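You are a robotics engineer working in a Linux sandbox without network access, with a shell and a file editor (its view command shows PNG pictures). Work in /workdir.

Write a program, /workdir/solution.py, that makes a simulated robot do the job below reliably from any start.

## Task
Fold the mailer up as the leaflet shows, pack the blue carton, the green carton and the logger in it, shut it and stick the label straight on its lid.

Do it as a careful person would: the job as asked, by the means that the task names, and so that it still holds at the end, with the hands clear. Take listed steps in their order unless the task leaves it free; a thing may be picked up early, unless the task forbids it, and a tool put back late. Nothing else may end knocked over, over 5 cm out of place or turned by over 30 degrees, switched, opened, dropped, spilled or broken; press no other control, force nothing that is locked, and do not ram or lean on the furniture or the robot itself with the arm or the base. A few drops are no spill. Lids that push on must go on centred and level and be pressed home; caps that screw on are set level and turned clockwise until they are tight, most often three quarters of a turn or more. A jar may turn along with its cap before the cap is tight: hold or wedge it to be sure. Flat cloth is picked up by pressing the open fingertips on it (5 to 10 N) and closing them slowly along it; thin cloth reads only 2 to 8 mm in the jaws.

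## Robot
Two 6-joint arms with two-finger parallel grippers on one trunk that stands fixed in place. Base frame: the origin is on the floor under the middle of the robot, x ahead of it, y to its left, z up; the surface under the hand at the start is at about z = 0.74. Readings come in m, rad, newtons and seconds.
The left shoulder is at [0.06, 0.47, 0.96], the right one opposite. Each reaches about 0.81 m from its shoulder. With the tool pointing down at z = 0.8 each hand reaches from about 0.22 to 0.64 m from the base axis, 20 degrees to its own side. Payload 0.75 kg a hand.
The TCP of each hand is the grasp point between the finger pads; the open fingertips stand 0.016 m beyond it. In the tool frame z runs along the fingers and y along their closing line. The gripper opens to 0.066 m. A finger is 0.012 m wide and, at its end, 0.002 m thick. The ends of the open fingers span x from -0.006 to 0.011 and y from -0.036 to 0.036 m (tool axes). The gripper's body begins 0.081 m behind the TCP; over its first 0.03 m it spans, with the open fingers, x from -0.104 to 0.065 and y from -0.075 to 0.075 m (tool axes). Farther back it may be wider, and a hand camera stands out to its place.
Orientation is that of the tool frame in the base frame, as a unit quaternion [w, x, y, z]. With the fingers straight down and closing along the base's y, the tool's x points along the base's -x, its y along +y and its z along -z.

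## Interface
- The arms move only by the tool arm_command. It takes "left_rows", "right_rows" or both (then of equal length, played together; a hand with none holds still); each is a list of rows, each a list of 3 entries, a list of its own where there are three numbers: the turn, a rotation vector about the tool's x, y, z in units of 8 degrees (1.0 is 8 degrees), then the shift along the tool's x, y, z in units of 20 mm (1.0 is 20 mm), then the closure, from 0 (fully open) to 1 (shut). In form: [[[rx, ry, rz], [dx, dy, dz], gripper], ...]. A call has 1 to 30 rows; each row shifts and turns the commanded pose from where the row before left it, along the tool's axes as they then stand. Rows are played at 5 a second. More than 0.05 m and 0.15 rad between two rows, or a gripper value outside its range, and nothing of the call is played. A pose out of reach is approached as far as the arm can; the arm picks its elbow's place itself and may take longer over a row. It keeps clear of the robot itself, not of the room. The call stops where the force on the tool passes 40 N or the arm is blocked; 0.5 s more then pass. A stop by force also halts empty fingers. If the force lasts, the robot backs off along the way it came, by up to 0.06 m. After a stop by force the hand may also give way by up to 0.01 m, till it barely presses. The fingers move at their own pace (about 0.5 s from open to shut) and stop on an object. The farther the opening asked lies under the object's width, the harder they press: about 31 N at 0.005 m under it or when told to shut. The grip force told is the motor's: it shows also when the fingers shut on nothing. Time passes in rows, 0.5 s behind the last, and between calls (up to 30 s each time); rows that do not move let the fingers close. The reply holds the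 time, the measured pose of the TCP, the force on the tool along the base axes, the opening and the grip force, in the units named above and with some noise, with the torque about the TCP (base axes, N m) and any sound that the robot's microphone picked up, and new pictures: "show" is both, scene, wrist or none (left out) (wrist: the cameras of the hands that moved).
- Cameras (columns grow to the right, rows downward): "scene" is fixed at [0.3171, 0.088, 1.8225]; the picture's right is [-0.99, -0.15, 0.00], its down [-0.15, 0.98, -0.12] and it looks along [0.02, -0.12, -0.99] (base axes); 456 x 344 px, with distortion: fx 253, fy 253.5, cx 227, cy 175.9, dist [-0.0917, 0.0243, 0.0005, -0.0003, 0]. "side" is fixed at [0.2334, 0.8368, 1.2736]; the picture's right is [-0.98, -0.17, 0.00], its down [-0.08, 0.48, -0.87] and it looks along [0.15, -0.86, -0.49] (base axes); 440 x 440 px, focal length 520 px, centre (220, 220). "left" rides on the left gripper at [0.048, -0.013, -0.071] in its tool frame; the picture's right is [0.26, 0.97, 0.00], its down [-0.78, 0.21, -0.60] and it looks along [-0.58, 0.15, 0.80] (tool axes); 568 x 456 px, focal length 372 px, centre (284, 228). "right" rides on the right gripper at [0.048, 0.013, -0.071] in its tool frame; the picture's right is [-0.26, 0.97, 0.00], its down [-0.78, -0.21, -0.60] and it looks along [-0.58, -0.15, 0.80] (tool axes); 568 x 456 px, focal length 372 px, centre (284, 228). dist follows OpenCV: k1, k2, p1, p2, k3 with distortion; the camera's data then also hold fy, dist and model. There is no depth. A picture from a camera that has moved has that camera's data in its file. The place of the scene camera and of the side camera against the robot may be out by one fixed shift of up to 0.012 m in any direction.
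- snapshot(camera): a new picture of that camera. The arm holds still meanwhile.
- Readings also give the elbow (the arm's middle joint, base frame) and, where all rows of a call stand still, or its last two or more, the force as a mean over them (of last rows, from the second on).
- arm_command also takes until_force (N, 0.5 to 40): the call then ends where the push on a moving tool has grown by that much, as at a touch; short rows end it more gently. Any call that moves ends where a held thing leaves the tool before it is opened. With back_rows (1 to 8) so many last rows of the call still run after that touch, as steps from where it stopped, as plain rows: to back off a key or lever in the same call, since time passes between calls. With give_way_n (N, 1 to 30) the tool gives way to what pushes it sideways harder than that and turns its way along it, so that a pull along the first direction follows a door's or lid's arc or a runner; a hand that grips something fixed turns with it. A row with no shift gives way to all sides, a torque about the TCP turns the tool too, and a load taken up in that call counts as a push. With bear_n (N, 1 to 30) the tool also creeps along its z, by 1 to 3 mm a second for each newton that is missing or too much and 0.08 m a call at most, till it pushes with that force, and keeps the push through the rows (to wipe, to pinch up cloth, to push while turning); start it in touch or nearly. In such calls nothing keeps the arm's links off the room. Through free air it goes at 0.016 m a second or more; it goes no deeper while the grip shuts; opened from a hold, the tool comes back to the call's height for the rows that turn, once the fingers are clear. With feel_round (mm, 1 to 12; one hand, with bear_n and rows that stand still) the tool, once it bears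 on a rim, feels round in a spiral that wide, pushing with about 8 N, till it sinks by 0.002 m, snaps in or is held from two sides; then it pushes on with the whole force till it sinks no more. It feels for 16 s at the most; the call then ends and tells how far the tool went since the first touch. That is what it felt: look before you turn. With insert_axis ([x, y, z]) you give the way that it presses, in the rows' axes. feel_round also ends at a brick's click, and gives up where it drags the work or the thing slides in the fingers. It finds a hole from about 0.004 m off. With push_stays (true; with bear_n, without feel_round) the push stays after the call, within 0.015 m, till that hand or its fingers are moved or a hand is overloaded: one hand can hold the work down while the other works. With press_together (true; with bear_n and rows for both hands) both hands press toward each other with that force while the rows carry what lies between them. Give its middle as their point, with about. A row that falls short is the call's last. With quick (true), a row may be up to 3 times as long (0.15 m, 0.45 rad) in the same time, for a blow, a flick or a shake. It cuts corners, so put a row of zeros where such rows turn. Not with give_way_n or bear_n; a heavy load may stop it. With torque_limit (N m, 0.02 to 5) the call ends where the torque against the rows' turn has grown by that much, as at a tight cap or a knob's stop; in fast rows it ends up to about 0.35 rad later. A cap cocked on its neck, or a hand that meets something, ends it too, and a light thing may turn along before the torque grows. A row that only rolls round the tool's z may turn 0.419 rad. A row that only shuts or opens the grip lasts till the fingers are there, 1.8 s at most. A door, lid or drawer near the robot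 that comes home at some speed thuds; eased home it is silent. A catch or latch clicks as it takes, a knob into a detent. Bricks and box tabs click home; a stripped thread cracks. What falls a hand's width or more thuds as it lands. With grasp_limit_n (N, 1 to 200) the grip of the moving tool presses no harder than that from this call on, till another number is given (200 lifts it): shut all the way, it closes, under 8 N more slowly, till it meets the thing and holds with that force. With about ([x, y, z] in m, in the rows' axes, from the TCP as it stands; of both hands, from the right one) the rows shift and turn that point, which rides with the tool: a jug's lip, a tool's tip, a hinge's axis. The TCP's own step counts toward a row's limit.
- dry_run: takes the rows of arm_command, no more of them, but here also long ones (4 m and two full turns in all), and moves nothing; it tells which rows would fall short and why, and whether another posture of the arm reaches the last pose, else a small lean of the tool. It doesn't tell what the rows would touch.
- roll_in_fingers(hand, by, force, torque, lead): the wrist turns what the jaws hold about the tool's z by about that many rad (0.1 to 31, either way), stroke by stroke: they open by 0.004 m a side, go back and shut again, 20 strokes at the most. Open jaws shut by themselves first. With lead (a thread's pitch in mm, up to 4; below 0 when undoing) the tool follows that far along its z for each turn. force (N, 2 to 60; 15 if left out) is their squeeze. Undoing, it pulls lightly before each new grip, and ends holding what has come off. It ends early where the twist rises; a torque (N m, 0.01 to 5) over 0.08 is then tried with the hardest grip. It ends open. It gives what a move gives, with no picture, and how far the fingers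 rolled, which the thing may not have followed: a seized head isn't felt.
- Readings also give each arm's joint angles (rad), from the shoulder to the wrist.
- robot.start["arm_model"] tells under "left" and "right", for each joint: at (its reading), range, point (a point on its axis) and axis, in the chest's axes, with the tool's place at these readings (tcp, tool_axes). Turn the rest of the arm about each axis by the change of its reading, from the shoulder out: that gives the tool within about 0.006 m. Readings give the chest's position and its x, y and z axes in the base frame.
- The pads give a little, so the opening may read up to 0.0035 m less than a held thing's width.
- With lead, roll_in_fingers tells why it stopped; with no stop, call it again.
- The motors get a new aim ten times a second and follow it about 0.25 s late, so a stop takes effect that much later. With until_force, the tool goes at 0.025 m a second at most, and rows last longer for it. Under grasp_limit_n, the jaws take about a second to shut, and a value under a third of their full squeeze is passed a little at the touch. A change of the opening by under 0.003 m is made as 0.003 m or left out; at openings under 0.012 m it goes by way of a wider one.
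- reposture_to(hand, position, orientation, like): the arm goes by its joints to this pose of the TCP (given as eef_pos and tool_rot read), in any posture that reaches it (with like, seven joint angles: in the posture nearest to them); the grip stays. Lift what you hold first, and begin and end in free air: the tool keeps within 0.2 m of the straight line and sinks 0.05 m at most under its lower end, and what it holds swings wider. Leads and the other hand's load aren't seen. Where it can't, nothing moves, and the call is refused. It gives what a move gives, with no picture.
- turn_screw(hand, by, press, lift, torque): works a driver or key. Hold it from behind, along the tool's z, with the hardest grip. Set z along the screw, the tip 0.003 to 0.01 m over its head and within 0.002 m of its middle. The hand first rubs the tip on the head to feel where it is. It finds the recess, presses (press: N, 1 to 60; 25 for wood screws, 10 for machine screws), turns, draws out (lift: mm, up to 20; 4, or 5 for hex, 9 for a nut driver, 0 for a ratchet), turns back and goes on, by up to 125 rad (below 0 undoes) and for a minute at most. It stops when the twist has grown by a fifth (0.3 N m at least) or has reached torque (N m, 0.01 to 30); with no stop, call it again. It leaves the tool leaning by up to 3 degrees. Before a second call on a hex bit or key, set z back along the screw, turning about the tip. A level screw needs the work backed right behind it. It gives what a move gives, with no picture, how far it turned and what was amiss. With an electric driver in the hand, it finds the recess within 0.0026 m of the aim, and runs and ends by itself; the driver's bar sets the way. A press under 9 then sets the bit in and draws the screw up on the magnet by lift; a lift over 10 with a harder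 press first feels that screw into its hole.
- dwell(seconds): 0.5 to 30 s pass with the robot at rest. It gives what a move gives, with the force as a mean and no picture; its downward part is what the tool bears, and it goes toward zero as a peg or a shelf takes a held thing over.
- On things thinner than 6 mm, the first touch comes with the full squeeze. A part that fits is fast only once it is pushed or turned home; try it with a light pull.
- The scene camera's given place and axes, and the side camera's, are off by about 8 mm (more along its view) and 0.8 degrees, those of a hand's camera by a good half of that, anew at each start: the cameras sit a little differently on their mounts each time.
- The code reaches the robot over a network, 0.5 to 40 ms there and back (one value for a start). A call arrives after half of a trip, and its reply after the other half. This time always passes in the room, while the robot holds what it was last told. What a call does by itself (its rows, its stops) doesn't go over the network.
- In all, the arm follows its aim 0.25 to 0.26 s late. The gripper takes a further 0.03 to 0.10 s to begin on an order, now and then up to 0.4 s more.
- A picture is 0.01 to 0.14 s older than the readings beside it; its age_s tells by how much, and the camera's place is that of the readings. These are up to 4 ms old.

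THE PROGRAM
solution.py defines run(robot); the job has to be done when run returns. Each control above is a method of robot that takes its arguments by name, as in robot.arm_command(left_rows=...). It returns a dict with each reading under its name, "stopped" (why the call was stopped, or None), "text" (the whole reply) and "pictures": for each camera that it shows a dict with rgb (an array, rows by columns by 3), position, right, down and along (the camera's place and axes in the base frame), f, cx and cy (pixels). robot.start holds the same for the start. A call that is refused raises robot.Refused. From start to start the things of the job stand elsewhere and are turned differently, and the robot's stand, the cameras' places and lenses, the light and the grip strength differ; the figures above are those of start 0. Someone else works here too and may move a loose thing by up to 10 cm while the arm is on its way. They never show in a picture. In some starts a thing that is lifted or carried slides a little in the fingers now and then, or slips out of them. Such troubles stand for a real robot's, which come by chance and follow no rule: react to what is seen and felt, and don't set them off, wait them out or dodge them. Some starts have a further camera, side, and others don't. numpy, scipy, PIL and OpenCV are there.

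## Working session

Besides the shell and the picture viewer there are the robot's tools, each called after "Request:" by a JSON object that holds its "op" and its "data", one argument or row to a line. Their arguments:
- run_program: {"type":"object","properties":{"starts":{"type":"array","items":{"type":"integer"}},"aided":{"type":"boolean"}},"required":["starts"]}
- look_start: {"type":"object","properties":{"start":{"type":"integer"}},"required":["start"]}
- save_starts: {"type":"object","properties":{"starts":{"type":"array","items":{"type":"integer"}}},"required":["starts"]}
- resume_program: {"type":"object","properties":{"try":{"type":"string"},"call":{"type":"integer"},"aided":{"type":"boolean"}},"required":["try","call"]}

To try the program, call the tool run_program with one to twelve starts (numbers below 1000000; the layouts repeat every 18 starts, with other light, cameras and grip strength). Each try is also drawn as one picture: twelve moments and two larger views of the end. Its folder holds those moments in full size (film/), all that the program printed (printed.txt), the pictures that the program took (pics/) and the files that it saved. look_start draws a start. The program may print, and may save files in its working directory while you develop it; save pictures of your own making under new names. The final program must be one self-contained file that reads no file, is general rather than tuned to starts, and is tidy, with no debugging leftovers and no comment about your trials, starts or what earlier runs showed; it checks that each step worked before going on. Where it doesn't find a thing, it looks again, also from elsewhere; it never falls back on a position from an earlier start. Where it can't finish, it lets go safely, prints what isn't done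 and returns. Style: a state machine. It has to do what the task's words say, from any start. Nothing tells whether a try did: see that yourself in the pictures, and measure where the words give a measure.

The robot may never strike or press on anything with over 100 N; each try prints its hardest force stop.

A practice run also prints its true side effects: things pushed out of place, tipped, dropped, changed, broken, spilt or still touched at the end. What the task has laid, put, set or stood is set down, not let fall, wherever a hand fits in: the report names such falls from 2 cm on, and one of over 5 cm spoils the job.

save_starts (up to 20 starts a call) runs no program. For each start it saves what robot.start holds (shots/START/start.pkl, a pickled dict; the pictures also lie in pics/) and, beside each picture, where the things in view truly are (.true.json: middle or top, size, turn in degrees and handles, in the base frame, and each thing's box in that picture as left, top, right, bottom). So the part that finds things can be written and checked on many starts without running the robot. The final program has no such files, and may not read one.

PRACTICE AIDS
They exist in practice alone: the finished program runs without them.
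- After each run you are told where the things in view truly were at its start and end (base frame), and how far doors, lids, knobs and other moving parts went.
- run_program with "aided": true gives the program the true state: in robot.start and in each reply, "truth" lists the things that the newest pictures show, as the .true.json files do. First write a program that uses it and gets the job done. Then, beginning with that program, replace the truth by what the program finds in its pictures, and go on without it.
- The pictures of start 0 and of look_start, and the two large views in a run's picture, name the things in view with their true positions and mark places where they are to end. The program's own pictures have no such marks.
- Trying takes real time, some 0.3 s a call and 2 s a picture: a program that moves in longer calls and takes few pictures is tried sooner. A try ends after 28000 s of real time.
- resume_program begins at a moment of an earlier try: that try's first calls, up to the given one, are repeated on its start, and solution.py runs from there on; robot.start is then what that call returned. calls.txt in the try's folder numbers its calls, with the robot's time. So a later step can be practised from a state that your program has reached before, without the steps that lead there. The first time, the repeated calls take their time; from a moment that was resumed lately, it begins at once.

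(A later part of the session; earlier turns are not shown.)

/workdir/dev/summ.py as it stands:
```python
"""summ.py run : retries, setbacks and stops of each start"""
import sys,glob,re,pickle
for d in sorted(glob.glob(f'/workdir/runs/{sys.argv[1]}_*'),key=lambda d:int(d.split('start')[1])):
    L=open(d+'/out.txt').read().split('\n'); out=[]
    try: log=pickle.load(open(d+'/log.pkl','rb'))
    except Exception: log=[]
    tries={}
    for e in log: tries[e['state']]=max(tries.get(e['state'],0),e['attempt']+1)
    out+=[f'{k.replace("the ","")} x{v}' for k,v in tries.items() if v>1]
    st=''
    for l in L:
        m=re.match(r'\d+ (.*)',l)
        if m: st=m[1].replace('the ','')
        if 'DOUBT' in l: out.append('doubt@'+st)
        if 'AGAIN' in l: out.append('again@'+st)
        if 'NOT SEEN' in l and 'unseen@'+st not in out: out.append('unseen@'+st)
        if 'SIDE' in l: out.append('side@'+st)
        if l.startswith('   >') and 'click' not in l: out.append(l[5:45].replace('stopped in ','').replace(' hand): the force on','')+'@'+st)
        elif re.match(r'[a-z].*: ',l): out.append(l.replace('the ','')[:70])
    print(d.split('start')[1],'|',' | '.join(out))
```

```bash
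cd /workdir; for n in 68 70 75; do echo == $n; sed -n '/roll the left inner/,$p' runs/096_start$n/out.txt | cut -c1-150 | head -32; done; for d in runs/096*; do echo -n "${d: -2}: "; grep "^  walls" $d/out.txt | head -4| sed 's/walls//' | cut -c1-28 | tr '\n' ';'; echo; done
```

```text
== 68
313 roll the left inner wall in
  walls [89.8 84.9] [88.6, 85.1, 78.7, 77.5, 94.9, 95.7]
   > 327 heard: click, click
could not roll the left inner wall in: the mailer does not look as it should
undone ['roll the left inner wall in'] calls 344 real 1117 s
== 70
362 roll the left inner wall in
  drag [460. -10. -20.]
  [374] Lo=47(42) | [454.4  -7.5 -18.9] [-1.1 -0.4  0.1] 
  walls [90.5 86.5] [89.4, 86.4, 77.9, 79.8, 108.2, 103.3]
   > 388 heard: click, click
   > 396 the right upper arm leant on something, up to 9 N
   > 400 the right upper arm leant on something, up to 10 N
   > 400 heard: thud
could not roll the left inner wall in: the mailer does not look as it should
undone ['roll the left inner wall in'] calls 405 real 1311 s
== 75
309 roll the left inner wall in
  drag [460. -20. -20.]
  [321]  | [457.5 -16.6 -18.6] [-0.3 -0.7 -0.6] 
  drag [460. -20. -20.]
  [333] Lw=-3(-1) | [457.8 -17.5 -18.9] [-0.1 -0.6  0.1] 
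  walls [90.8 87.1] [90.1, 88.3, 76.0, 80.3, 103.6, 98.1]
  walls [88.8 86.6] [88.1, 87.5, 76.0, 80.3, 99.5, 95.0]
   > 351 heard: click, click
  [358] front=89(88) back=86(88) Lbe=77(90) Lfe=83(90) Lo=90(90) Lt=56(80) Li=70(100) Rbe=82(103) Rfe=85(84) | [458.6 -14.8 -19.3] [-0.2 -0.9 -0.3] 
  walls [92.1 88.7] [91.5, 89.5, 89.5, 89.5, 99.2, 105.6]
  walls [90.6 85.9] [89.6, 87.8, 89.5, 89.5, 97.3, 103.3]
  [383] Rbe=81(82) Rw=3(2) Ro=38(38) | [456.  -12.4 -16.7] [ 0.2 -0.5 -0.7] 
  walls [91.9 89.6] [91.2, 90.5, 89.5, 89.5, 105.3, 104.6]
  walls [94.8 88.3] [91.2, 90.5, 89.5, 89.5, 102.2, 100.7]
  walls [100.5  87.6] [91.2, 90.5, 89.5, 89.5, 100.5, 97.7]
roll the left inner wall in: the front and back walls do not come upright
  [404] front=92(91) back=89(90) Lbe=80(90) Rbe=84(86) Rfe=87(86) | [470.6  -7.3 -19.2] [ 0.7 -0.4 -0.2] 
  walls [92.  90.4] [91.2, 90.8, 89.5, 89.5, 102.2, 103.7]
  walls [95.5 89.2] [91.2, 90.8, 89.5, 89.5, 99.3, 103.6]
  walls [99.6 89.2] [91.1, 90.8, 89.5, 89.5, 98.0, 106.2]
roll the left inner wall in: the front and back walls do not come upright
  [425] Lbe=84(90) | [480.3  -0.2 -20.5] [ 1.4 -0.3 -0.5] 
  walls [91.8 90.2] [90.9, 90.6, 89.5, 89.5, 96.9, 93.9]
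  walls [94.8 89.6] [90.9, 90.6, 89.5, 89.5, 95.3, 92.4]
  walls [98.7 89.9] [90.9, 90.6, 89.5, 89.5, 91.8, 91.4]
roll the left inner wall in: the front and back walls do not come upright
  [446]  | [489.1   6.1 -20.1] [ 1.2  0.  -0.1] 
  walls [92.  91.1] [91.2, 91.4, 89.5, 89.5, 100.6, 104.5]
  walls [94.3 90.6] [91.2, 91.3, 89.5, 89.5, 96.3, 102.9]
  walls [98.4 89.8] [91.1, 91.2, 89.5, 89.5, 93.5, 104.5]
roll the left inner wall in: the front and back walls do not come upright
  [467] Rw=-0(-1) | [500.4  11.  -22.2] [ 1.5 -0.1 -0.2] 
66:    [91.  84.1] [90.2, 84.7, ;   [88.3 85.3] [87.6, 85.8, ;
67:    [89.3 87.4] [88.3, 90.7, ;
68:    [89.8 84.9] [88.6, 85.1, ;
69:    [90.3 83.3] [88.4, 84.9, ;   [87.8 85.3] [85.7, 86.4, ;
70:    [90.5 86.5] [89.4, 86.4, ;
71:    [90.1 87.2] [89.4, 88.3, ;
73:    [91.1 86.6] [90.2, 87.5, ;   [89.  86.3] [88.1, 87.2, ;
75:    [90.8 87.1] [90.1, 88.3, ;   [88.8 86.6] [88.1, 87.5, ;   [92.1 88.7] [91.5, 89.5, ;   [90.6 85.9] [89.6, 87.8, ;
77:    [86.5 83.9] [85.6, 85.4, ;   [88.4 88. ] [87.5, 89.0, ;
80:    [89.5 85.7] [88.2, 88.0, ;
82:    [87.3 82.8] [86.5, 83.3, ;   [88.2 88.4] [87.3, 87.1, ;
83:    [90.8 86.6] [89.7, 87.3, ;   [88.9 87.4] [87.9, 88.1, ;
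```

```bash
cd /workdir; python3 dev/summ.py 096 | cut -c1-260
```

```text
66 | unseen@survey table
67 | unseen@survey table
68 | could not roll left inner wall in: mailer does not look as it should
69 | pry tuck flap x3
70 | fold left back ear in x2 | 396 the right upper arm leant on somethi@roll left inner wall in | 400 the right upper arm leant on somethi@roll left inner wall in | 400 heard: thud@roll left inner wall in | could not roll left inner wall in: mailer does not l
71 | 
73 | 
75 | roll left inner wall in x6 | roll left inner wall in: front and back walls do not come upright | roll left inner wall in: front and back walls do not come upright | roll left inner wall in: front and back walls do not come upright | roll left inner wall i
77 | pack logger x3 | pack logger: logger cannot be gripped where it lies | pack logger: logger cannot be gripped where it lies
80 | stick label on x2 | 598 row 16 (right hand): the @stick label on | stick label on: a move was stopped
82 | unseen@survey table | side@survey table
83 | pack logger x2 | 487 heard: thud@pack logger | pack logger: logger has slipped out of fingers
```

```bash
cd /workdir; wc -l dev/p*.py; cat b.sh
```

```text
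   177 dev/p1_base.py
   124 dev/p1_old.py
   141 dev/p1_v2.py
   259 dev/p2_arm.py
   189 dev/p2_old.py
   256 dev/p3_old.py
   448 dev/p3_see.py
   272 dev/p3_v1.py
   275 dev/p3_v2.py
   111 dev/p4_plan.py
   106 dev/p4_v2.py
   102 dev/p4_v3.py
   506 dev/p5_job.py
   453 dev/p5_v1.py
   458 dev/p5_v2.py
   472 dev/p5_v3.py
   486 dev/p5_v4.py
   506 dev/p5_v5.py
   435 dev/p6_run.py
   245 dev/p6_v1.py
   271 dev/p6_v2.py
   267 dev/p6_v3.py
   404 dev/p6_v4.py
   435 dev/p6_v5.py
     5 dev/p7_main.py
  7403 total
#!/bin/sh
# b.sh [run-prefix call]... ['extra python'] : dev build, optionally with checkpoints
cd /workdir/dev; cat p1_base.py p2_arm.py p3_see.py p4_plan.py p5_job.py p6_run.py devjob2.py > ../solution.py; cd ..
while [ $# -ge 2 ]; do ./ck.sh runs/$(ls runs | grep "^$1") $2; shift 2; done
[ -n "$1" ] && printf '%s\n' "$1" >> solution.py
python3 -m py_compile solution.py
```

```bash
cd /workdir; cat dev/p5_job.py
```

```text
# ---------------------------------------------------------------- handling

class Hands(Body):
    """Moves in the mailer's frame, one hand holding it down; they can be rehearsed to choose its place."""

    def __init__(self, robot):
        super().__init__(robot)
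        self.place = self.room = self.holder = self.rehearsed = None
        self.attempt = 0
        self.angles = {name: 0.0 for name in BLANK if name != 'floor'}

    def rolled(self, hand):
        return rolled(self.angles, hand)

    def rehearse(self, act):
        self.rehearsed = []
        act()
        poses, self.rehearsed, self.holder = self.rehearsed, None, None
        return poses

    def drive(self, ways, **options):
        if not self.move(ways, **options):
            raise Setback('a move was stopped')

    def go(self, hand, way, counter=0.7, **options):
        """Take a hand through poses in the mailer's frame, while the holding hand pushes back."""
        if self.rehearsed is not None:
            self.rehearsed += [(hand, pose) for pose in way]
            return
        ways = {hand: way}
        if self.holder and self.holder[0] != hand:
            other, held = self.holder
            if any(pose.push[:2].any() for pose in way) or self.arms[other].push[:2].any():
                ways[other] = [held._replace(push=held.push - counter * pose.push * [1, 1, 0]) for pose in way]
        self.drive({name: [placed(pose, self.place) for pose in poses] for name, poses in ways.items()}, **options)

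    def work(self, hand, way, step=0.006, **options):
        self.go(hand, way, touching=True, step=step, **options)

    def fly(self, goals):
        """Over everything on the table to poses in the base frame."""
        height = max(0.92, TABLE + folded(self.angles)[:, 2].max() + 0.05)
        for _ in range(2):
            if self.travel({hand: goal._replace(opening=0.0) if hand in self.loads else goal for hand, goal in goals.items()}, height):
                return
            if self.holder:
                break
            self.back_off()
        raise Setback('the way is blocked')

    def approach(self, goals):
        if self.rehearsed is None:
            self.fly({hand: placed(goal, self.place) for hand, goal in goals.items()})
        else:
            self.rehearsed += goals.items()

    def hover(self, goals):
        """To poses over the mailer, and a last look at it from there."""
        def arrive():
            self.fly({hand: placed(goals[hand], self.place) if hand in goals else aside(hand) for hand in HANDS})

        if self.rehearsed is not None:
            self.rehearsed += goals.items()
            return
        arrive()
        if not self.confirm(goals):
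            before = self.place
            self.inspect()
            if apart(before, self.place) > 0.012:
                raise Setback('the mailer has moved')
            arrive()

    def hold(self, hand, pose, force=16):
        self.go(hand, [shifted(pose, 0, 0, 11)])
        pressing = pose._replace(push=pose.push - force * Z)
        self.work(hand, [shifted(pose, 0, 0, 0), pressing], step=0.004)
        self.keep(hand, pressing)

    def keep(self, hand, pressing):
        self.holder = (hand, pressing)
        self.arms[hand].planted = self.rehearsed is None

    def release(self):
        (hand, held), self.holder = self.holder, None
        self.arms[hand].planted = False
        clear = shifted(held, 0, 0, 12)
        self.work(hand, [shifted(held, 0, 0, 0), clear, clear._replace(p=clear.p - 0.07 * clear.R[:, 2])], step=0.025)

    def wait(self, seconds=6):
        """A bent crease takes its set within a few seconds."""
        if self.rehearsed is None:
            self.take(self.robot.dwell(seconds=seconds))

    def fingertip(self, hand, finger=0):
        """Where a fingertip is, in the terms of reach_to."""
        arm = self.arms[hand]
        p, R = arm.pose()
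        tip = p + R @ mm(2.3, SIDE[hand] * finger * (arm.width * 500 + 1), TIP * 1000)
        return 1000 * (tip - origin(self.place)) @ rot(Z, self.place[2]) * [1, SIDE[hand], 1]

    def feel(self, hand, finger):
        return 0 if self.rehearsed is not None else self.fingertip(hand, finger)[2]

    def gauge(self, hand, low, high, trouble):
        """The opening in millimetres, which must lie within the bounds."""
        width = (low + high) / 2 if self.rehearsed is not None else self.arms[hand].width * 1000
        if not low <= width <= high:
            raise Setback(trouble)
        return width

    def back_off(self):
        """Ease off, open empty jaws a little and draw both hands back along their fingers."""
        self.holder = None
        self.loads = {hand: pose for hand, pose in self.loads.items() if self.arms[hand].width > pose.opening - 0.008}
        ways = {}
        for hand, arm in self.arms.items():
            arm.planted = False
            p, R = arm.pose()
            eased = Pose(p, R, 0.0 if hand in self.loads else min(OPEN, arm.width + 0.012))
            clear = eased._replace(p=arm.raised(p - 0.04 * R[:, 2], R, p[2] + 0.07)) if p[2] < 0.95 else eased
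            ways[hand] = [eased] * 3 + [clear]
        self.move(ways, touching=True, step=0.015, grasp_limit_n=200)

    def bring(self, acts, later=None):
        """Choose one of the acts, and move the mailer to where that is within reach and clear of the other things."""
        for _ in range(5):
            k, goal = self.room.choose([self.rehearse(act) for act in acts], self.place, self.angles,
                                       self.rehearse(later) if later else ())
            if goal is self.place or self.loads:
                break
            try:
                (self.drag if self.angles['front'] > 55 and self.angles['lid'] < 60 else self.slide)(goal)
            except Setback as setback:
                print(f'moving the mailer: {setback}')
                self.back_off()
            self.inspect()
        return acts[k]

    def easiest(self, choices, goal):
        """Of several sets of poses, the one that fits best here and, as far as may be, at the goal."""
        return min(choices, key=lambda poses: max(0.2, *self.room.cost(list(poses.items()), [self.place, goal]) + [0.15, 0]))

    def slide(self, goal):
        """Press on the flat blank, or on the shut mailer's side walls, with both hands and slide it."""
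        shut = self.angles['lid'] >= 60
        spots = [(0, 91, 59)] if shut else [(u, v, 3.3) for u in (50, 80, 20, 110, 150) for v in (80, 100, 120) if u < 110 or v < 120]
        tilts = ((22, 5, 0), (22, -6, 0), (12, -6, 0))
        poses = self.easiest([{hand: reach_to(hand, spot, tilt) for hand in HANDS} for tilt in tilts for spot in spots], goal)
        self.hover({hand: shifted(pose, 0, 0, 80) for hand, pose in poses.items()})
        start, force = self.place, 9

        def at(hand, t, height=0, push=NO_PUSH):
            return placed(shifted(poses[hand], 0, 0, height), start + (goal - start) * t)._replace(push=push)

        self.drive({hand: [at(hand, 0, 11)] for hand in HANDS})
        self.drive({hand: [at(hand, 0), at(hand, 0, 0, -force * Z)] for hand in HANDS}, step=0.004, touching=True)
        ways = {hand: at(hand, 1).p - at(hand, 0).p for hand in HANDS}
        pulls = {hand: 0.5 * force * unit(way) for hand, way in ways.items()}
        length = max(map(np.linalg.norm, ways.values()))
        for t in np.minimum(1, np.r_[0.003, 0.007, np.arange(0.014, length + 0.02, 0.012)] / length):
            self.drive({hand: [at(hand, t, 0, pulls[hand] - force * Z)] for hand in HANDS}, step=0.005, touching=True)
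            for hand, arm in self.arms.items():
                pull = (pulls[hand] + 0.5 * arm.burden()) * [1, 1, 0]
                pulls[hand] = pull * min(1, 0.9 * force / np.linalg.norm(pull))
        self.place = goal
        self.drive({hand: [at(hand, 1, 0, -force * Z), at(hand, 1), at(hand, 1, 70)] for hand in HANDS}, touching=True)

    def drag(self, goal):
        """Pinch the front wall and lead the mailer by it."""
        c, s = cos_sin(self.angles['front'])
        low = 39 if all(map(self.rolled, HANDS)) else 33

        def grip(hand, out=0, opening=30, lift=0):
            at = (-54 - (low + out) * c, 45, 1.4 + (low + out) * s + lift)
            return reach_to(hand, at, (8, (90 - self.angles['front']) / 2, 90), opening)

        hand, = self.easiest([{hand: grip(hand)} for hand in HANDS], goal)
        self.hover({hand: grip(hand, 55)})
        self.go(hand, [grip(hand)], step=0.012)
        self.work(hand, [grip(hand, 0, 0)], rest=3)
        self.gauge(hand, 0.7, 6, 'the front wall is not between the fingers')
        self.drive({hand: [placed(grip(hand, 0, 0, 1.5), self.place + (goal - self.place) * t) for t in np.linspace(0, 1, 5)]},
                   step=0.01, rest=2)
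        self.place = goal
        self.work(hand, [grip(hand, 0, 0), grip(hand)], rest=2)
        self.go(hand, [grip(hand, 60)])


def aside(hand):
    """Drawn back over the robot's own stand, out of the scene camera's way."""
    return placed(reach_to(hand, (145, 235, 250), (0, 0, 80), 66), (0, 0, 0))


def lid_point(lid, along, tuck=0, beyond=0, off=0):
    """(u, z) of a point on the lid, or beyond its far crease on the tuck flap, and off its outer face."""
    c, s = cos_sin(lid)
    point = np.array([54 - along * s, 56.3 + along * c])
    c, s = cos_sin(lid + tuck)
    return point + beyond * np.array([-s, c]) + off * np.array([c, s])


UPRIGHT = np.array([88.5, 86.7])     # lower end walls block an inner wall with their ears, higher ones with their edges


class Folding(Hands):
    """The acts that fold the mailer."""

    def pry(self, edge, outward, top, squeeze, press, across, hand):
        """Plant one finger on the card, close the other on its edge and tip the hand, so that the panel stays raised."""
        spin, finger = (0, -1) if outward[1] else (90, -outward[0])
        at = (*(np.array(edge) - 61 * np.array(outward)), 2.5)

        def pose(lean, width=66, order=66, force=press, lift=0, across=0):
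            return reach_to(hand, np.add(at, lift * Z), (lean * outward[1], -lean * outward[0], spin), width, finger,
                            (0, -across, -force))._replace(opening=order / 1000)

        self.hover({hand: pose(0, force=0, lift=75)})
        self.go(hand, [pose(5.5, force=0, lift=14)])
        self.work(hand, [pose(5.5, force=force, lift=3.7) for force in (0, 12)], step=0.004)
        table = self.feel(hand, -finger)
        self.work(hand, [pose(5.5, force=0, lift=6), pose(0, force=0, lift=4), pose(0, force=0), pose(0, force=12)], step=0.004)
        skim = np.degrees((np.clip(self.feel(hand, finger) - table, 2, 3.4) - 0.35) / 61)     # the free fingertip just clears the table
        level = skim - 0.5
        self.work(hand, [pose(level), pose(level, 62.5, 62.5)], rest=1)
        level += np.clip(skim - np.degrees((self.feel(hand, finger) - self.feel(hand, -finger)) / 64.5), -0.5, 0.7)
        self.work(hand, [pose(level, 62.5, 62.5), pose(level, 60.5, 52)], rest=4, grasp_limit_n=squeeze + (0, -2, 2)[self.attempt % 3])
        width = self.gauge(hand, 55, 65, 'the finger missed the edge')
        way = [pose(level - t, width - 7 * (1 - cos_sin(t)[0]), 46, across=across) for t in (1, 2, 3, 4, 7, top / 2, top + self.attempt)]
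        self.work(hand, way, turn=0.04, rest=15)
        eased = way[-1]._replace(push=way[-1].push / 2)
        opened = eased._replace(opening=OPEN)
        self.work(hand, [eased, opened], rest=1)
        self.work(hand, [shifted(opened, 0, 0, 0), shifted(opened, 0, 0, 70)], step=0.025, grasp_limit_n=200)

    def raise_front(self, hand):
        """Sweep the pried front wall up and past upright with a finger's pad."""
        other, start = OTHER[hand], np.clip(self.angles['front'], 12, 70)
        holder = reach_to(other, (20, 58, 3), (0, 0, 0), 66)

        def pad(u, z, push=(0, 0, 0)):
            return reach_to(hand, (u, 70, z), (25, 7, 90), 66, -1, push)

        def on_edge(angle):
            c, s = cos_sin(angle)
            return pad(-51 - 54.8 * c, 7 + 54.8 * max(0, s - 0.34) * (0.9 if angle < 50 else 0.8), (5, 0, 2 * (angle > 25)))

        def on_face(angle):
            c, s = cos_sin(angle)
            return pad(-54 - 40 * c - 1.4 * s, 1.4 + 40 * s - 1.4 * c + 3 * (angle > 100), (3 * s, 0, 3 * c))

        self.hover({hand: pad(-118, 90), other: shifted(holder, 0, 0, 100)})
        self.hold(other, holder)
        self.go(hand, [pad(-118, 40), pad(-116, 7)])
        self.work(hand, [shifted(on_edge(start), 0, 0, 0)] + [on_edge(a) for a in (start, 32, 42, 55) if a >= start], step=0.004)
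        self.work(hand, [on_face(a) for a in (70, 80, 90, 100, 110, 118, 125, 131, 137)])
        self.wait()
        self.go(hand, [pad(-54, 45), pad(-78, 45), pad(-82, 100)])
        self.release()

    def raise_back(self, hand):
        """Carry the lid over by the side edge of its tuck flap; the back wall goes with it."""
        other, start = OTHER[hand], self.angles['back']

        def edge(angle, out=0, push=0):
            radius, v, lean, swing = (np.interp(angle, (0, 8, 25, 60, 90, 120, 142), row) for row in (
                (186, 186, 184, 182, 176, 170, 165), (74, 66, 54, 52, 52, 52, 52),
                (42, 50, 62, 62, 58, 45, 35), (0, 0, 0, -8, -15, -18, -20)))
            c, s = cos_sin(angle)
            return reach_to(hand, (54 + radius * c, v + out, 1.4 + radius * s), (lean, 0, 0, swing), 66, 1, (0, -push, 0))

        def sweep(*angles):
            self.work(hand, [edge(a, push=np.interp(a, (8, 30), (2, 0))) for a in angles], step=0.015)

        def under(v, z, push=(0, 0, 0)):
            return reach_to(hand, (240, v, z), (42, 0, 0), 66, 1, push)

        beside = reach_to(other, (-10, 185, 3), (10, 0, -90), 66)
        if start < 25:
            floor = reach_to(other, (-5, 30, 3), (15, 0, -90), 30)
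            self.hover({hand: under(92, 90), other: shifted(floor, 0, 0, 110)})
            self.hold(other, floor)
            self.go(hand, [under(92, 10)])
            self.work(hand, [under(90, 2), under(90, 1, (0, 0, -3))], step=0.002)
            z = np.clip(self.feel(hand, 1), -1.5, 4) + 1
            self.work(hand, [under(90, z), under(74, z), under(74, z, (0, -2, 0))], step=0.004)
            sweep(4, 8, 16, 25, 36, 48, 60, 70, 78)
            self.wait(4)
            sweep(66, 54, 42, 30)
            self.release()
            self.go(other, [shifted(floor, 0, 20 * SIDE[other], 110), shifted(beside, 0, 0, 110)])
        else:
            self.hover({hand: shifted(edge(start - 12, 110), 0, 0, 40), other: shifted(beside, 0, 0, 110)})
            self.go(hand, [edge(start - 12, 70), edge(start - 12)])
        self.hold(other, beside)
        sweep(*(a for a in (40, 50, 60, 70, 80, 90, 100, 110, 120, 130, 141) if a > start - 12))
        self.wait()
        sweep(130, 118, 106, 94, 82, 70, 64)
        self.go(hand, [shifted(edge(64, 138), 0, 0, 20)])
        self.release()

    def fold_ear(self, wall, hand):
        """Push an ear round past its place with a fingertip."""
        back = wall == 'back'
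        sign, other = (1 if back else -1), OTHER[hand]
        c, s = cos_sin(self.angles[wall])
        inward, hinge = np.array([-sign * s, 0, c]), np.array([sign * (54 + 24 * c), 92.4, 1.4 + 24 * s])

        def finger(angle, out=0, up=0):
            c, s = cos_sin(angle)
            at = hinge + np.interp(angle, (0, 90, 150), (41, 38, 34)) * (c * Y + s * inward) + \
                np.interp(angle, (0, 90), (2, 6)) * (s * Y - c * inward) + [0, out, up]
            if not back:
                return reach_to(hand, at, (10, np.interp(angle, (0, 60), (-6, 0)), 90), 0, 1)
            tilt = (np.interp(angle, (25, 60, 90), (30, 16, 12)), np.interp(angle, (0, 30, 60, 100), (0, 4, 12, 17)), 90)
            return reach_to(hand, at, tilt, np.interp(angle, (40, 90), (66, 30)), 1)

        first, peak = (-22, 136) if back else (-50, 132)
        holder = reach_to(other, (-7, 112, 3), (0, 19, 0), 66)
        self.hover({other: shifted(holder, 0, 0, 110), hand: finger(first, 45 if back else 10, 90)})
        self.hold(other, holder)
        self.go(hand, [finger(first, 45, 15), finger(first, 20)] if back else [finger(first, 10)])
        peak += 5 * self.attempt
        self.work(hand, [finger(a) for a in (*range(first, 30, 13), *range(30, peak - 3, 8), peak)], step=0.012)
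        self.wait()
        self.work(hand, [finger(a) for a in (120, 105, 90, 75, 58)], step=0.012)
        self.go(hand, [finger(58, 30, 45), finger(58, 35, 80)])
        self.release()

    def raise_side(self, hand):
        """Slip a finger under the pried side flap and lift it."""
        other = OTHER[hand]

        def under(v, z, push=0):
            return reach_to(hand, (-6, v, z), (32, 0, 0), 66, 1, (0, -push, 0))

        def lift(angle):
            c, s = cos_sin(angle)
            radius = np.interp(angle, (0, 20, 60, 90), (107, 106, 98, 95))
            inward, upward = np.interp(angle, (20, 50), (2, 0)), np.interp(angle, (0, 10), (0, 1.4))
            return reach_to(hand, (-6, 95.8 + radius * c + 1.4 * s, radius * s),
                            (np.interp(angle, (20, 70), (32, 22)), np.interp(angle, (20, 70), (0, 10)), 0),
                            np.interp(angle, (50, 90), (66, 35)), 1, (0, -inward * c - upward * s, upward * c - inward * s))

        holder = reach_to(other, (-10, 45, 3), (0, 3, -90), 40)
        self.hover({other: shifted(holder, 0, 0, 110), hand: under(218, 90)})
        self.hold(other, holder)
        self.go(hand, [under(218, 12)])
        self.work(hand, [under(218, 4), under(204, 4, 1)], step=0.003)
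        self.work(hand, [lift(a) for a in (4, 8, 14, 20, 30, 40, 50, 60, 70, 80, 90, 96)])
        self.wait(5)
        self.go(hand, [reach_to(hand, (-6, v, z), (22, 10, 0), 35, 1)
                       for v, z in ((130, 88), (170, 70), (190, 75), (235, 85), (235, 140))], step=0.012)
        self.release()

    def hold_ears(self, hand, goals):
        """Press on the upper edges of one side's ears till the end walls are seen to stand nearly upright."""
        def on_ears(angles, force, v, lift=0):
            tips = []
            for sign, angle, along in zip((-1, 1), angles, (41, 28)):
                c, s = cos_sin(angle)
                height = 37 + (49.6 - along) * 0.596
                tips.append(np.array([sign * (54 + height * c - along * s), 1.4 + height * s + along * c]))
            (u, z), span = (tips[0] + tips[1]) / 2, tips[1] - tips[0]
            return reach_to(hand, (u, v, z + lift), (20, 0, -85, np.degrees(np.arctan2(span[1], span[0]))),
                            np.linalg.norm(span) - 2, 0, (0, -0.15 * force, -force))

        start, aim = np.array([self.angles['front'], self.angles['back']]), UPRIGHT + 3
        self.hover({hand: on_ears(start, 0, 99, 70)})
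        self.go(hand, [on_ears(start, 0, 99, 8)])
        self.work(hand, [on_ears(start + (aim - start) * share, force, v) for share, force, v in (
            (0, 3, 98), (0, 4, 85), (0.1, 10, 85), (0.4, 15, 85), (0.8, 18, 85), (1, 18, 85))], step=0.003, rest=1)
        for allowed in (2, 2.8, 3.5):
            self.keep(hand, on_ears(aim, 18, 85))
            lack = UPRIGHT - self.end_walls(OTHER[hand]) if self.rehearsed is None else np.zeros(2)
            if np.abs(lack).max() < allowed:
                return self.approach(goals)
            if lack.max() > 8 or allowed > 3:
                raise Setback('the front and back walls do not come upright')
            aim = aim + np.clip(lack, -3.5, 3.5)
            self.work(hand, [on_ears(aim, 18, 85)], step=0.02, rest=1)

    def hold_wall(self, hand, goals):
        """Hover with one hand over its finished side wall, then hold the mailer down there."""
        holder = reach_to(hand, (-20, 94, 60), (38, 0, 90), 40)
        self.hover({hand: shifted(holder, 0, 16 * SIDE[hand], 72), **goals})
        self.hold(hand, holder, 18)

    def roll_side(self, hand):
        """Stand a side wall up, roll its inner wall over the ears and pinch the two together."""
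        other = OTHER[hand]

        def outside(v, z, push=0):
            return reach_to(hand, (-16, v, z), (30, 10, 0), 52, -1, (0, -push, 0))

        def over(angle):
            c, s = cos_sin(angle)
            radius = np.interp(angle, (0, 90, 120, 160), (38, 38, 40, 43))
            v = np.interp(angle, (20, 100), (95.8, 89.2)) - radius * s + 2.4 * c
            z = np.interp(angle, (20, 100), (62, 56)) + radius * c + 2.4 * s
            lean = np.interp(angle, (70, 90, 120, 150, 160), (30, 25, 10, -4, -10))
            backing = np.interp(angle, (60, 85), (103, 98)) + max(0, -np.tan(np.radians(lean))) * (57 - z)
            opening = np.clip((backing - v) / cos_sin(lean)[0] - 2, 0, 66) if angle > 55 else 52
            push = (0, -3 * max(c, 0) - np.interp(angle, (60, 90, 130), (0, 1.5, 0)), -3 * s - np.interp(angle, (120, 150), (0, 2)))
            return reach_to(hand, (np.interp(angle, (90, 150), (-16, -9)), v, z),
                            (lean, np.interp(angle, (0, 60, 90, 120), (10, 13, 17, 24)), 0), opening, -1, push)

        def pinch(v, z, width, order, force=0):
            return reach_to(hand, (-9, v, z), (-10, 24, 0), width, 1, (0, 0, -force))._replace(opening=order / 1000)

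        def behind(v, z, lean, push=0):
            return reach_to(hand, (-16, v, z), (lean, 17, 0), 66, 1, (0, -push, 0))

        hooked = self.angles[hand + ' top'] + self.angles[hand + ' inner'] > 50
        hold, self.clicks = self.hold_wall if self.rolled(other) else self.hold_ears, 0
        if hooked:
            hold(other, {hand: behind(165, 100, 40)})
            self.go(hand, [behind(165, 50, 40), behind(150, 30, 40)])
            self.work(hand, [behind(128, 35, 40, 1), behind(112, 42, 33, 2), behind(100, 45, 25, 2)])
        else:
            hold(other, {hand: outside(190, 120)})
            self.go(hand, [outside(190, 100), outside(185, 62)])
            self.work(hand, [outside(150, 90), outside(125, 94, 2)], step=0.008)
        self.work(hand, [over(a) for a in (0, 15, 30, 45, *range(60, 161, 10)) if a >= 80 * hooked], counter=0.6)
        self.work(hand, [pinch(*row) for row in ((104, 21, 28, 26), (103, 20, 23, 18), (102, 19, 17, 10), (101, 18, 11, 0))], rest=3)
        self.work(hand, [pinch(102, 18, 12, 0), pinch(102, 16, 12, 0, 18)], rest=3, grasp_limit_n=10)
        self.work(hand, [pinch(*row) for row in ((102, 16, 12, 12, 5), (104, 16, 16, 16, 2), (108, 20, 30, 30), (108, 24, 66, 66))],
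                  grasp_limit_n=200)
        self.work(hand, [behind(104, 45, 25), behind(114, 44, 33), behind(132, 38, 40), behind(158, 42, 40), behind(165, 100, 40)], step=0.012)
        self.release()

    def lock_side(self, hand):
        """Press on a rolled wall's top till its tabs click into the floor."""
        def top(z, force=0):
            return reach_to(hand, (-12, 91, z), (10, 10, 90), 0, 0, (0, 0, -force))

        self.hover({hand: top(110)})
        self.go(hand, [top(67)])
        self.work(hand, [top(58), top(58, 22 + 2 * self.attempt)], step=0.003, rest=2)
        self.work(hand, [top(58), top(120)], step=0.025)

    def fold_wing(self, hand):
        """Pinch a wing of the upright lid and turn it about its crease."""
        name = hand + ' wing'
        R, t = panel_poses({**self.angles, name: 0})['lid']
        hinge, axis = R @ BLANK[name][1] + t, R @ BLANK[name][2]
        lid = self.angles['back'] + self.angles['lid'] - 90

        def grip(angle, opening=0, up=0):
            u, z = lid_point(lid, 68 + up)
            return turned(reach_to(hand, (u, 113.4, z), (12, 0, 90, lid), opening), hinge, rot(axis, angle))

        start = np.clip(self.angles[name], 0, 90)
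        self.hold_wall(OTHER[hand], {hand: grip(start, 40, 60)})
        self.go(hand, [grip(start, 40)], step=0.015)
        self.work(hand, [grip(start)], rest=3)
        self.gauge(hand, 0.7, 6, 'the wing is not between the fingers')
        self.work(hand, [grip(a) for a in np.linspace(start, 152 + 4 * self.attempt, 11)], step=0.025)
        self.wait()
        self.work(hand, [grip(a) for a in (130, 115, 100, 84)] + [grip(84, 25)], step=0.025, rest=2)
        self.go(hand, [grip(84, 25, 60)])
        self.release()

    def fold_tuck(self, hand):
        """Pinch the tuck flap and bend it over, while the lid leans back to make room for the hand."""
        def grip(lid, tuck, opening=0, beyond=22, push=0):
            u, z = lid_point(lid, 105.4, tuck, beyond)
            return reach_to(hand, (u, 25, z), (18, 0, 90, lid + tuck), opening, 0, (push, 0, 0))

        lid, tuck = self.angles['back'] + self.angles['lid'] - 90, self.angles['tuck']
        self.hold_wall(OTHER[hand], {hand: grip(lid, tuck, 44, 80)})
        self.go(hand, [grip(lid, tuck, 44)], step=0.015)
        self.work(hand, [grip(lid, tuck)], rest=3)
        self.gauge(hand, 0.7, 6, 'the tuck flap is not between the fingers')
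        self.work(hand, [grip(lid + (-33 - lid) * t ** 1.2, tuck + (96 - tuck) * t, push=min(4, 8 * t))
                         for t in np.linspace(0, 1, 7)[1:]], step=0.012)
        self.wait()
        self.work(hand, [grip(-25, 80), grip(-12, 54), grip(-12, 54, 25)], step=0.015, rest=2)
        self.go(hand, [grip(-12, 54, 25, 75)])
        self.release()

    def shut_lid(self, hand):
        """Lead the lid down with a finger on the tuck flap, squeeze the flap in behind the front wall, and press the lid home."""
        def astride(lid, tuck, on_tuck=0, on_lid=0, squeeze=True, off=0):
            near, far = lid_point(lid, 105.4, tuck, 33, 1.4 + off), lid_point(lid, 80, off=1.4)
            span = far - near
            push = -on_tuck * np.array(cos_sin(lid + tuck)) - on_lid * np.array(cos_sin(lid))
            swing, opening = (np.degrees(np.arctan2(span[1], span[0])), np.linalg.norm(span) - 2) if squeeze else (0, 55)
            return reach_to(hand, (near[0], 25, near[1]), (10, 0, 90, swing), opening, -1, (push[0], 0, push[1]))

        def on_lid(lid, swing, force, off=0):
            (u, z), (c, s) = lid_point(lid, 80, off=1.4 + off), cos_sin(lid)
            return reach_to(hand, (u, 25, z), (10, 0, 90, swing), 50, 1, (-force * c, 0, -force * s))

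        lid, tuck = self.angles['back'] + self.angles['lid'] - 90, np.clip(self.angles['tuck'], 45, 80)
        self.hold_wall(OTHER[hand], {hand: astride(lid, tuck, squeeze=False, off=35)})
        self.go(hand, [astride(lid, tuck, squeeze=False, off=8)])
        self.work(hand, [astride(lid + (52 - lid) * t, tuck + (max(tuck, 66) - tuck) * t, 3, squeeze=False)
                         for t in np.linspace(0.2, 1, 5)], step=0.007)
        self.work(hand, [astride(*row) for row in ((52, 72, 4), (52, 80, 5), (52, 90, 5, 1), (53, 102, 6, 2), (55, 114, 6, 3),
                                                   (59, 114, 6, 3), (63, 113, 6, 3), (68, 110, 6, 3))], step=0.005, rest=2)
        self.work(hand, [on_lid(*row) for row in ((68, 38, 3), (68, 10, 3), (75, 5, 4), (83, 0, 4), (90, 0, 5), (91, 0, 8))], step=0.005)
        self.wait()
        self.work(hand, [on_lid(90, 0, 0), on_lid(90, 0, 0, 80)], step=0.02)
        self.release()
```

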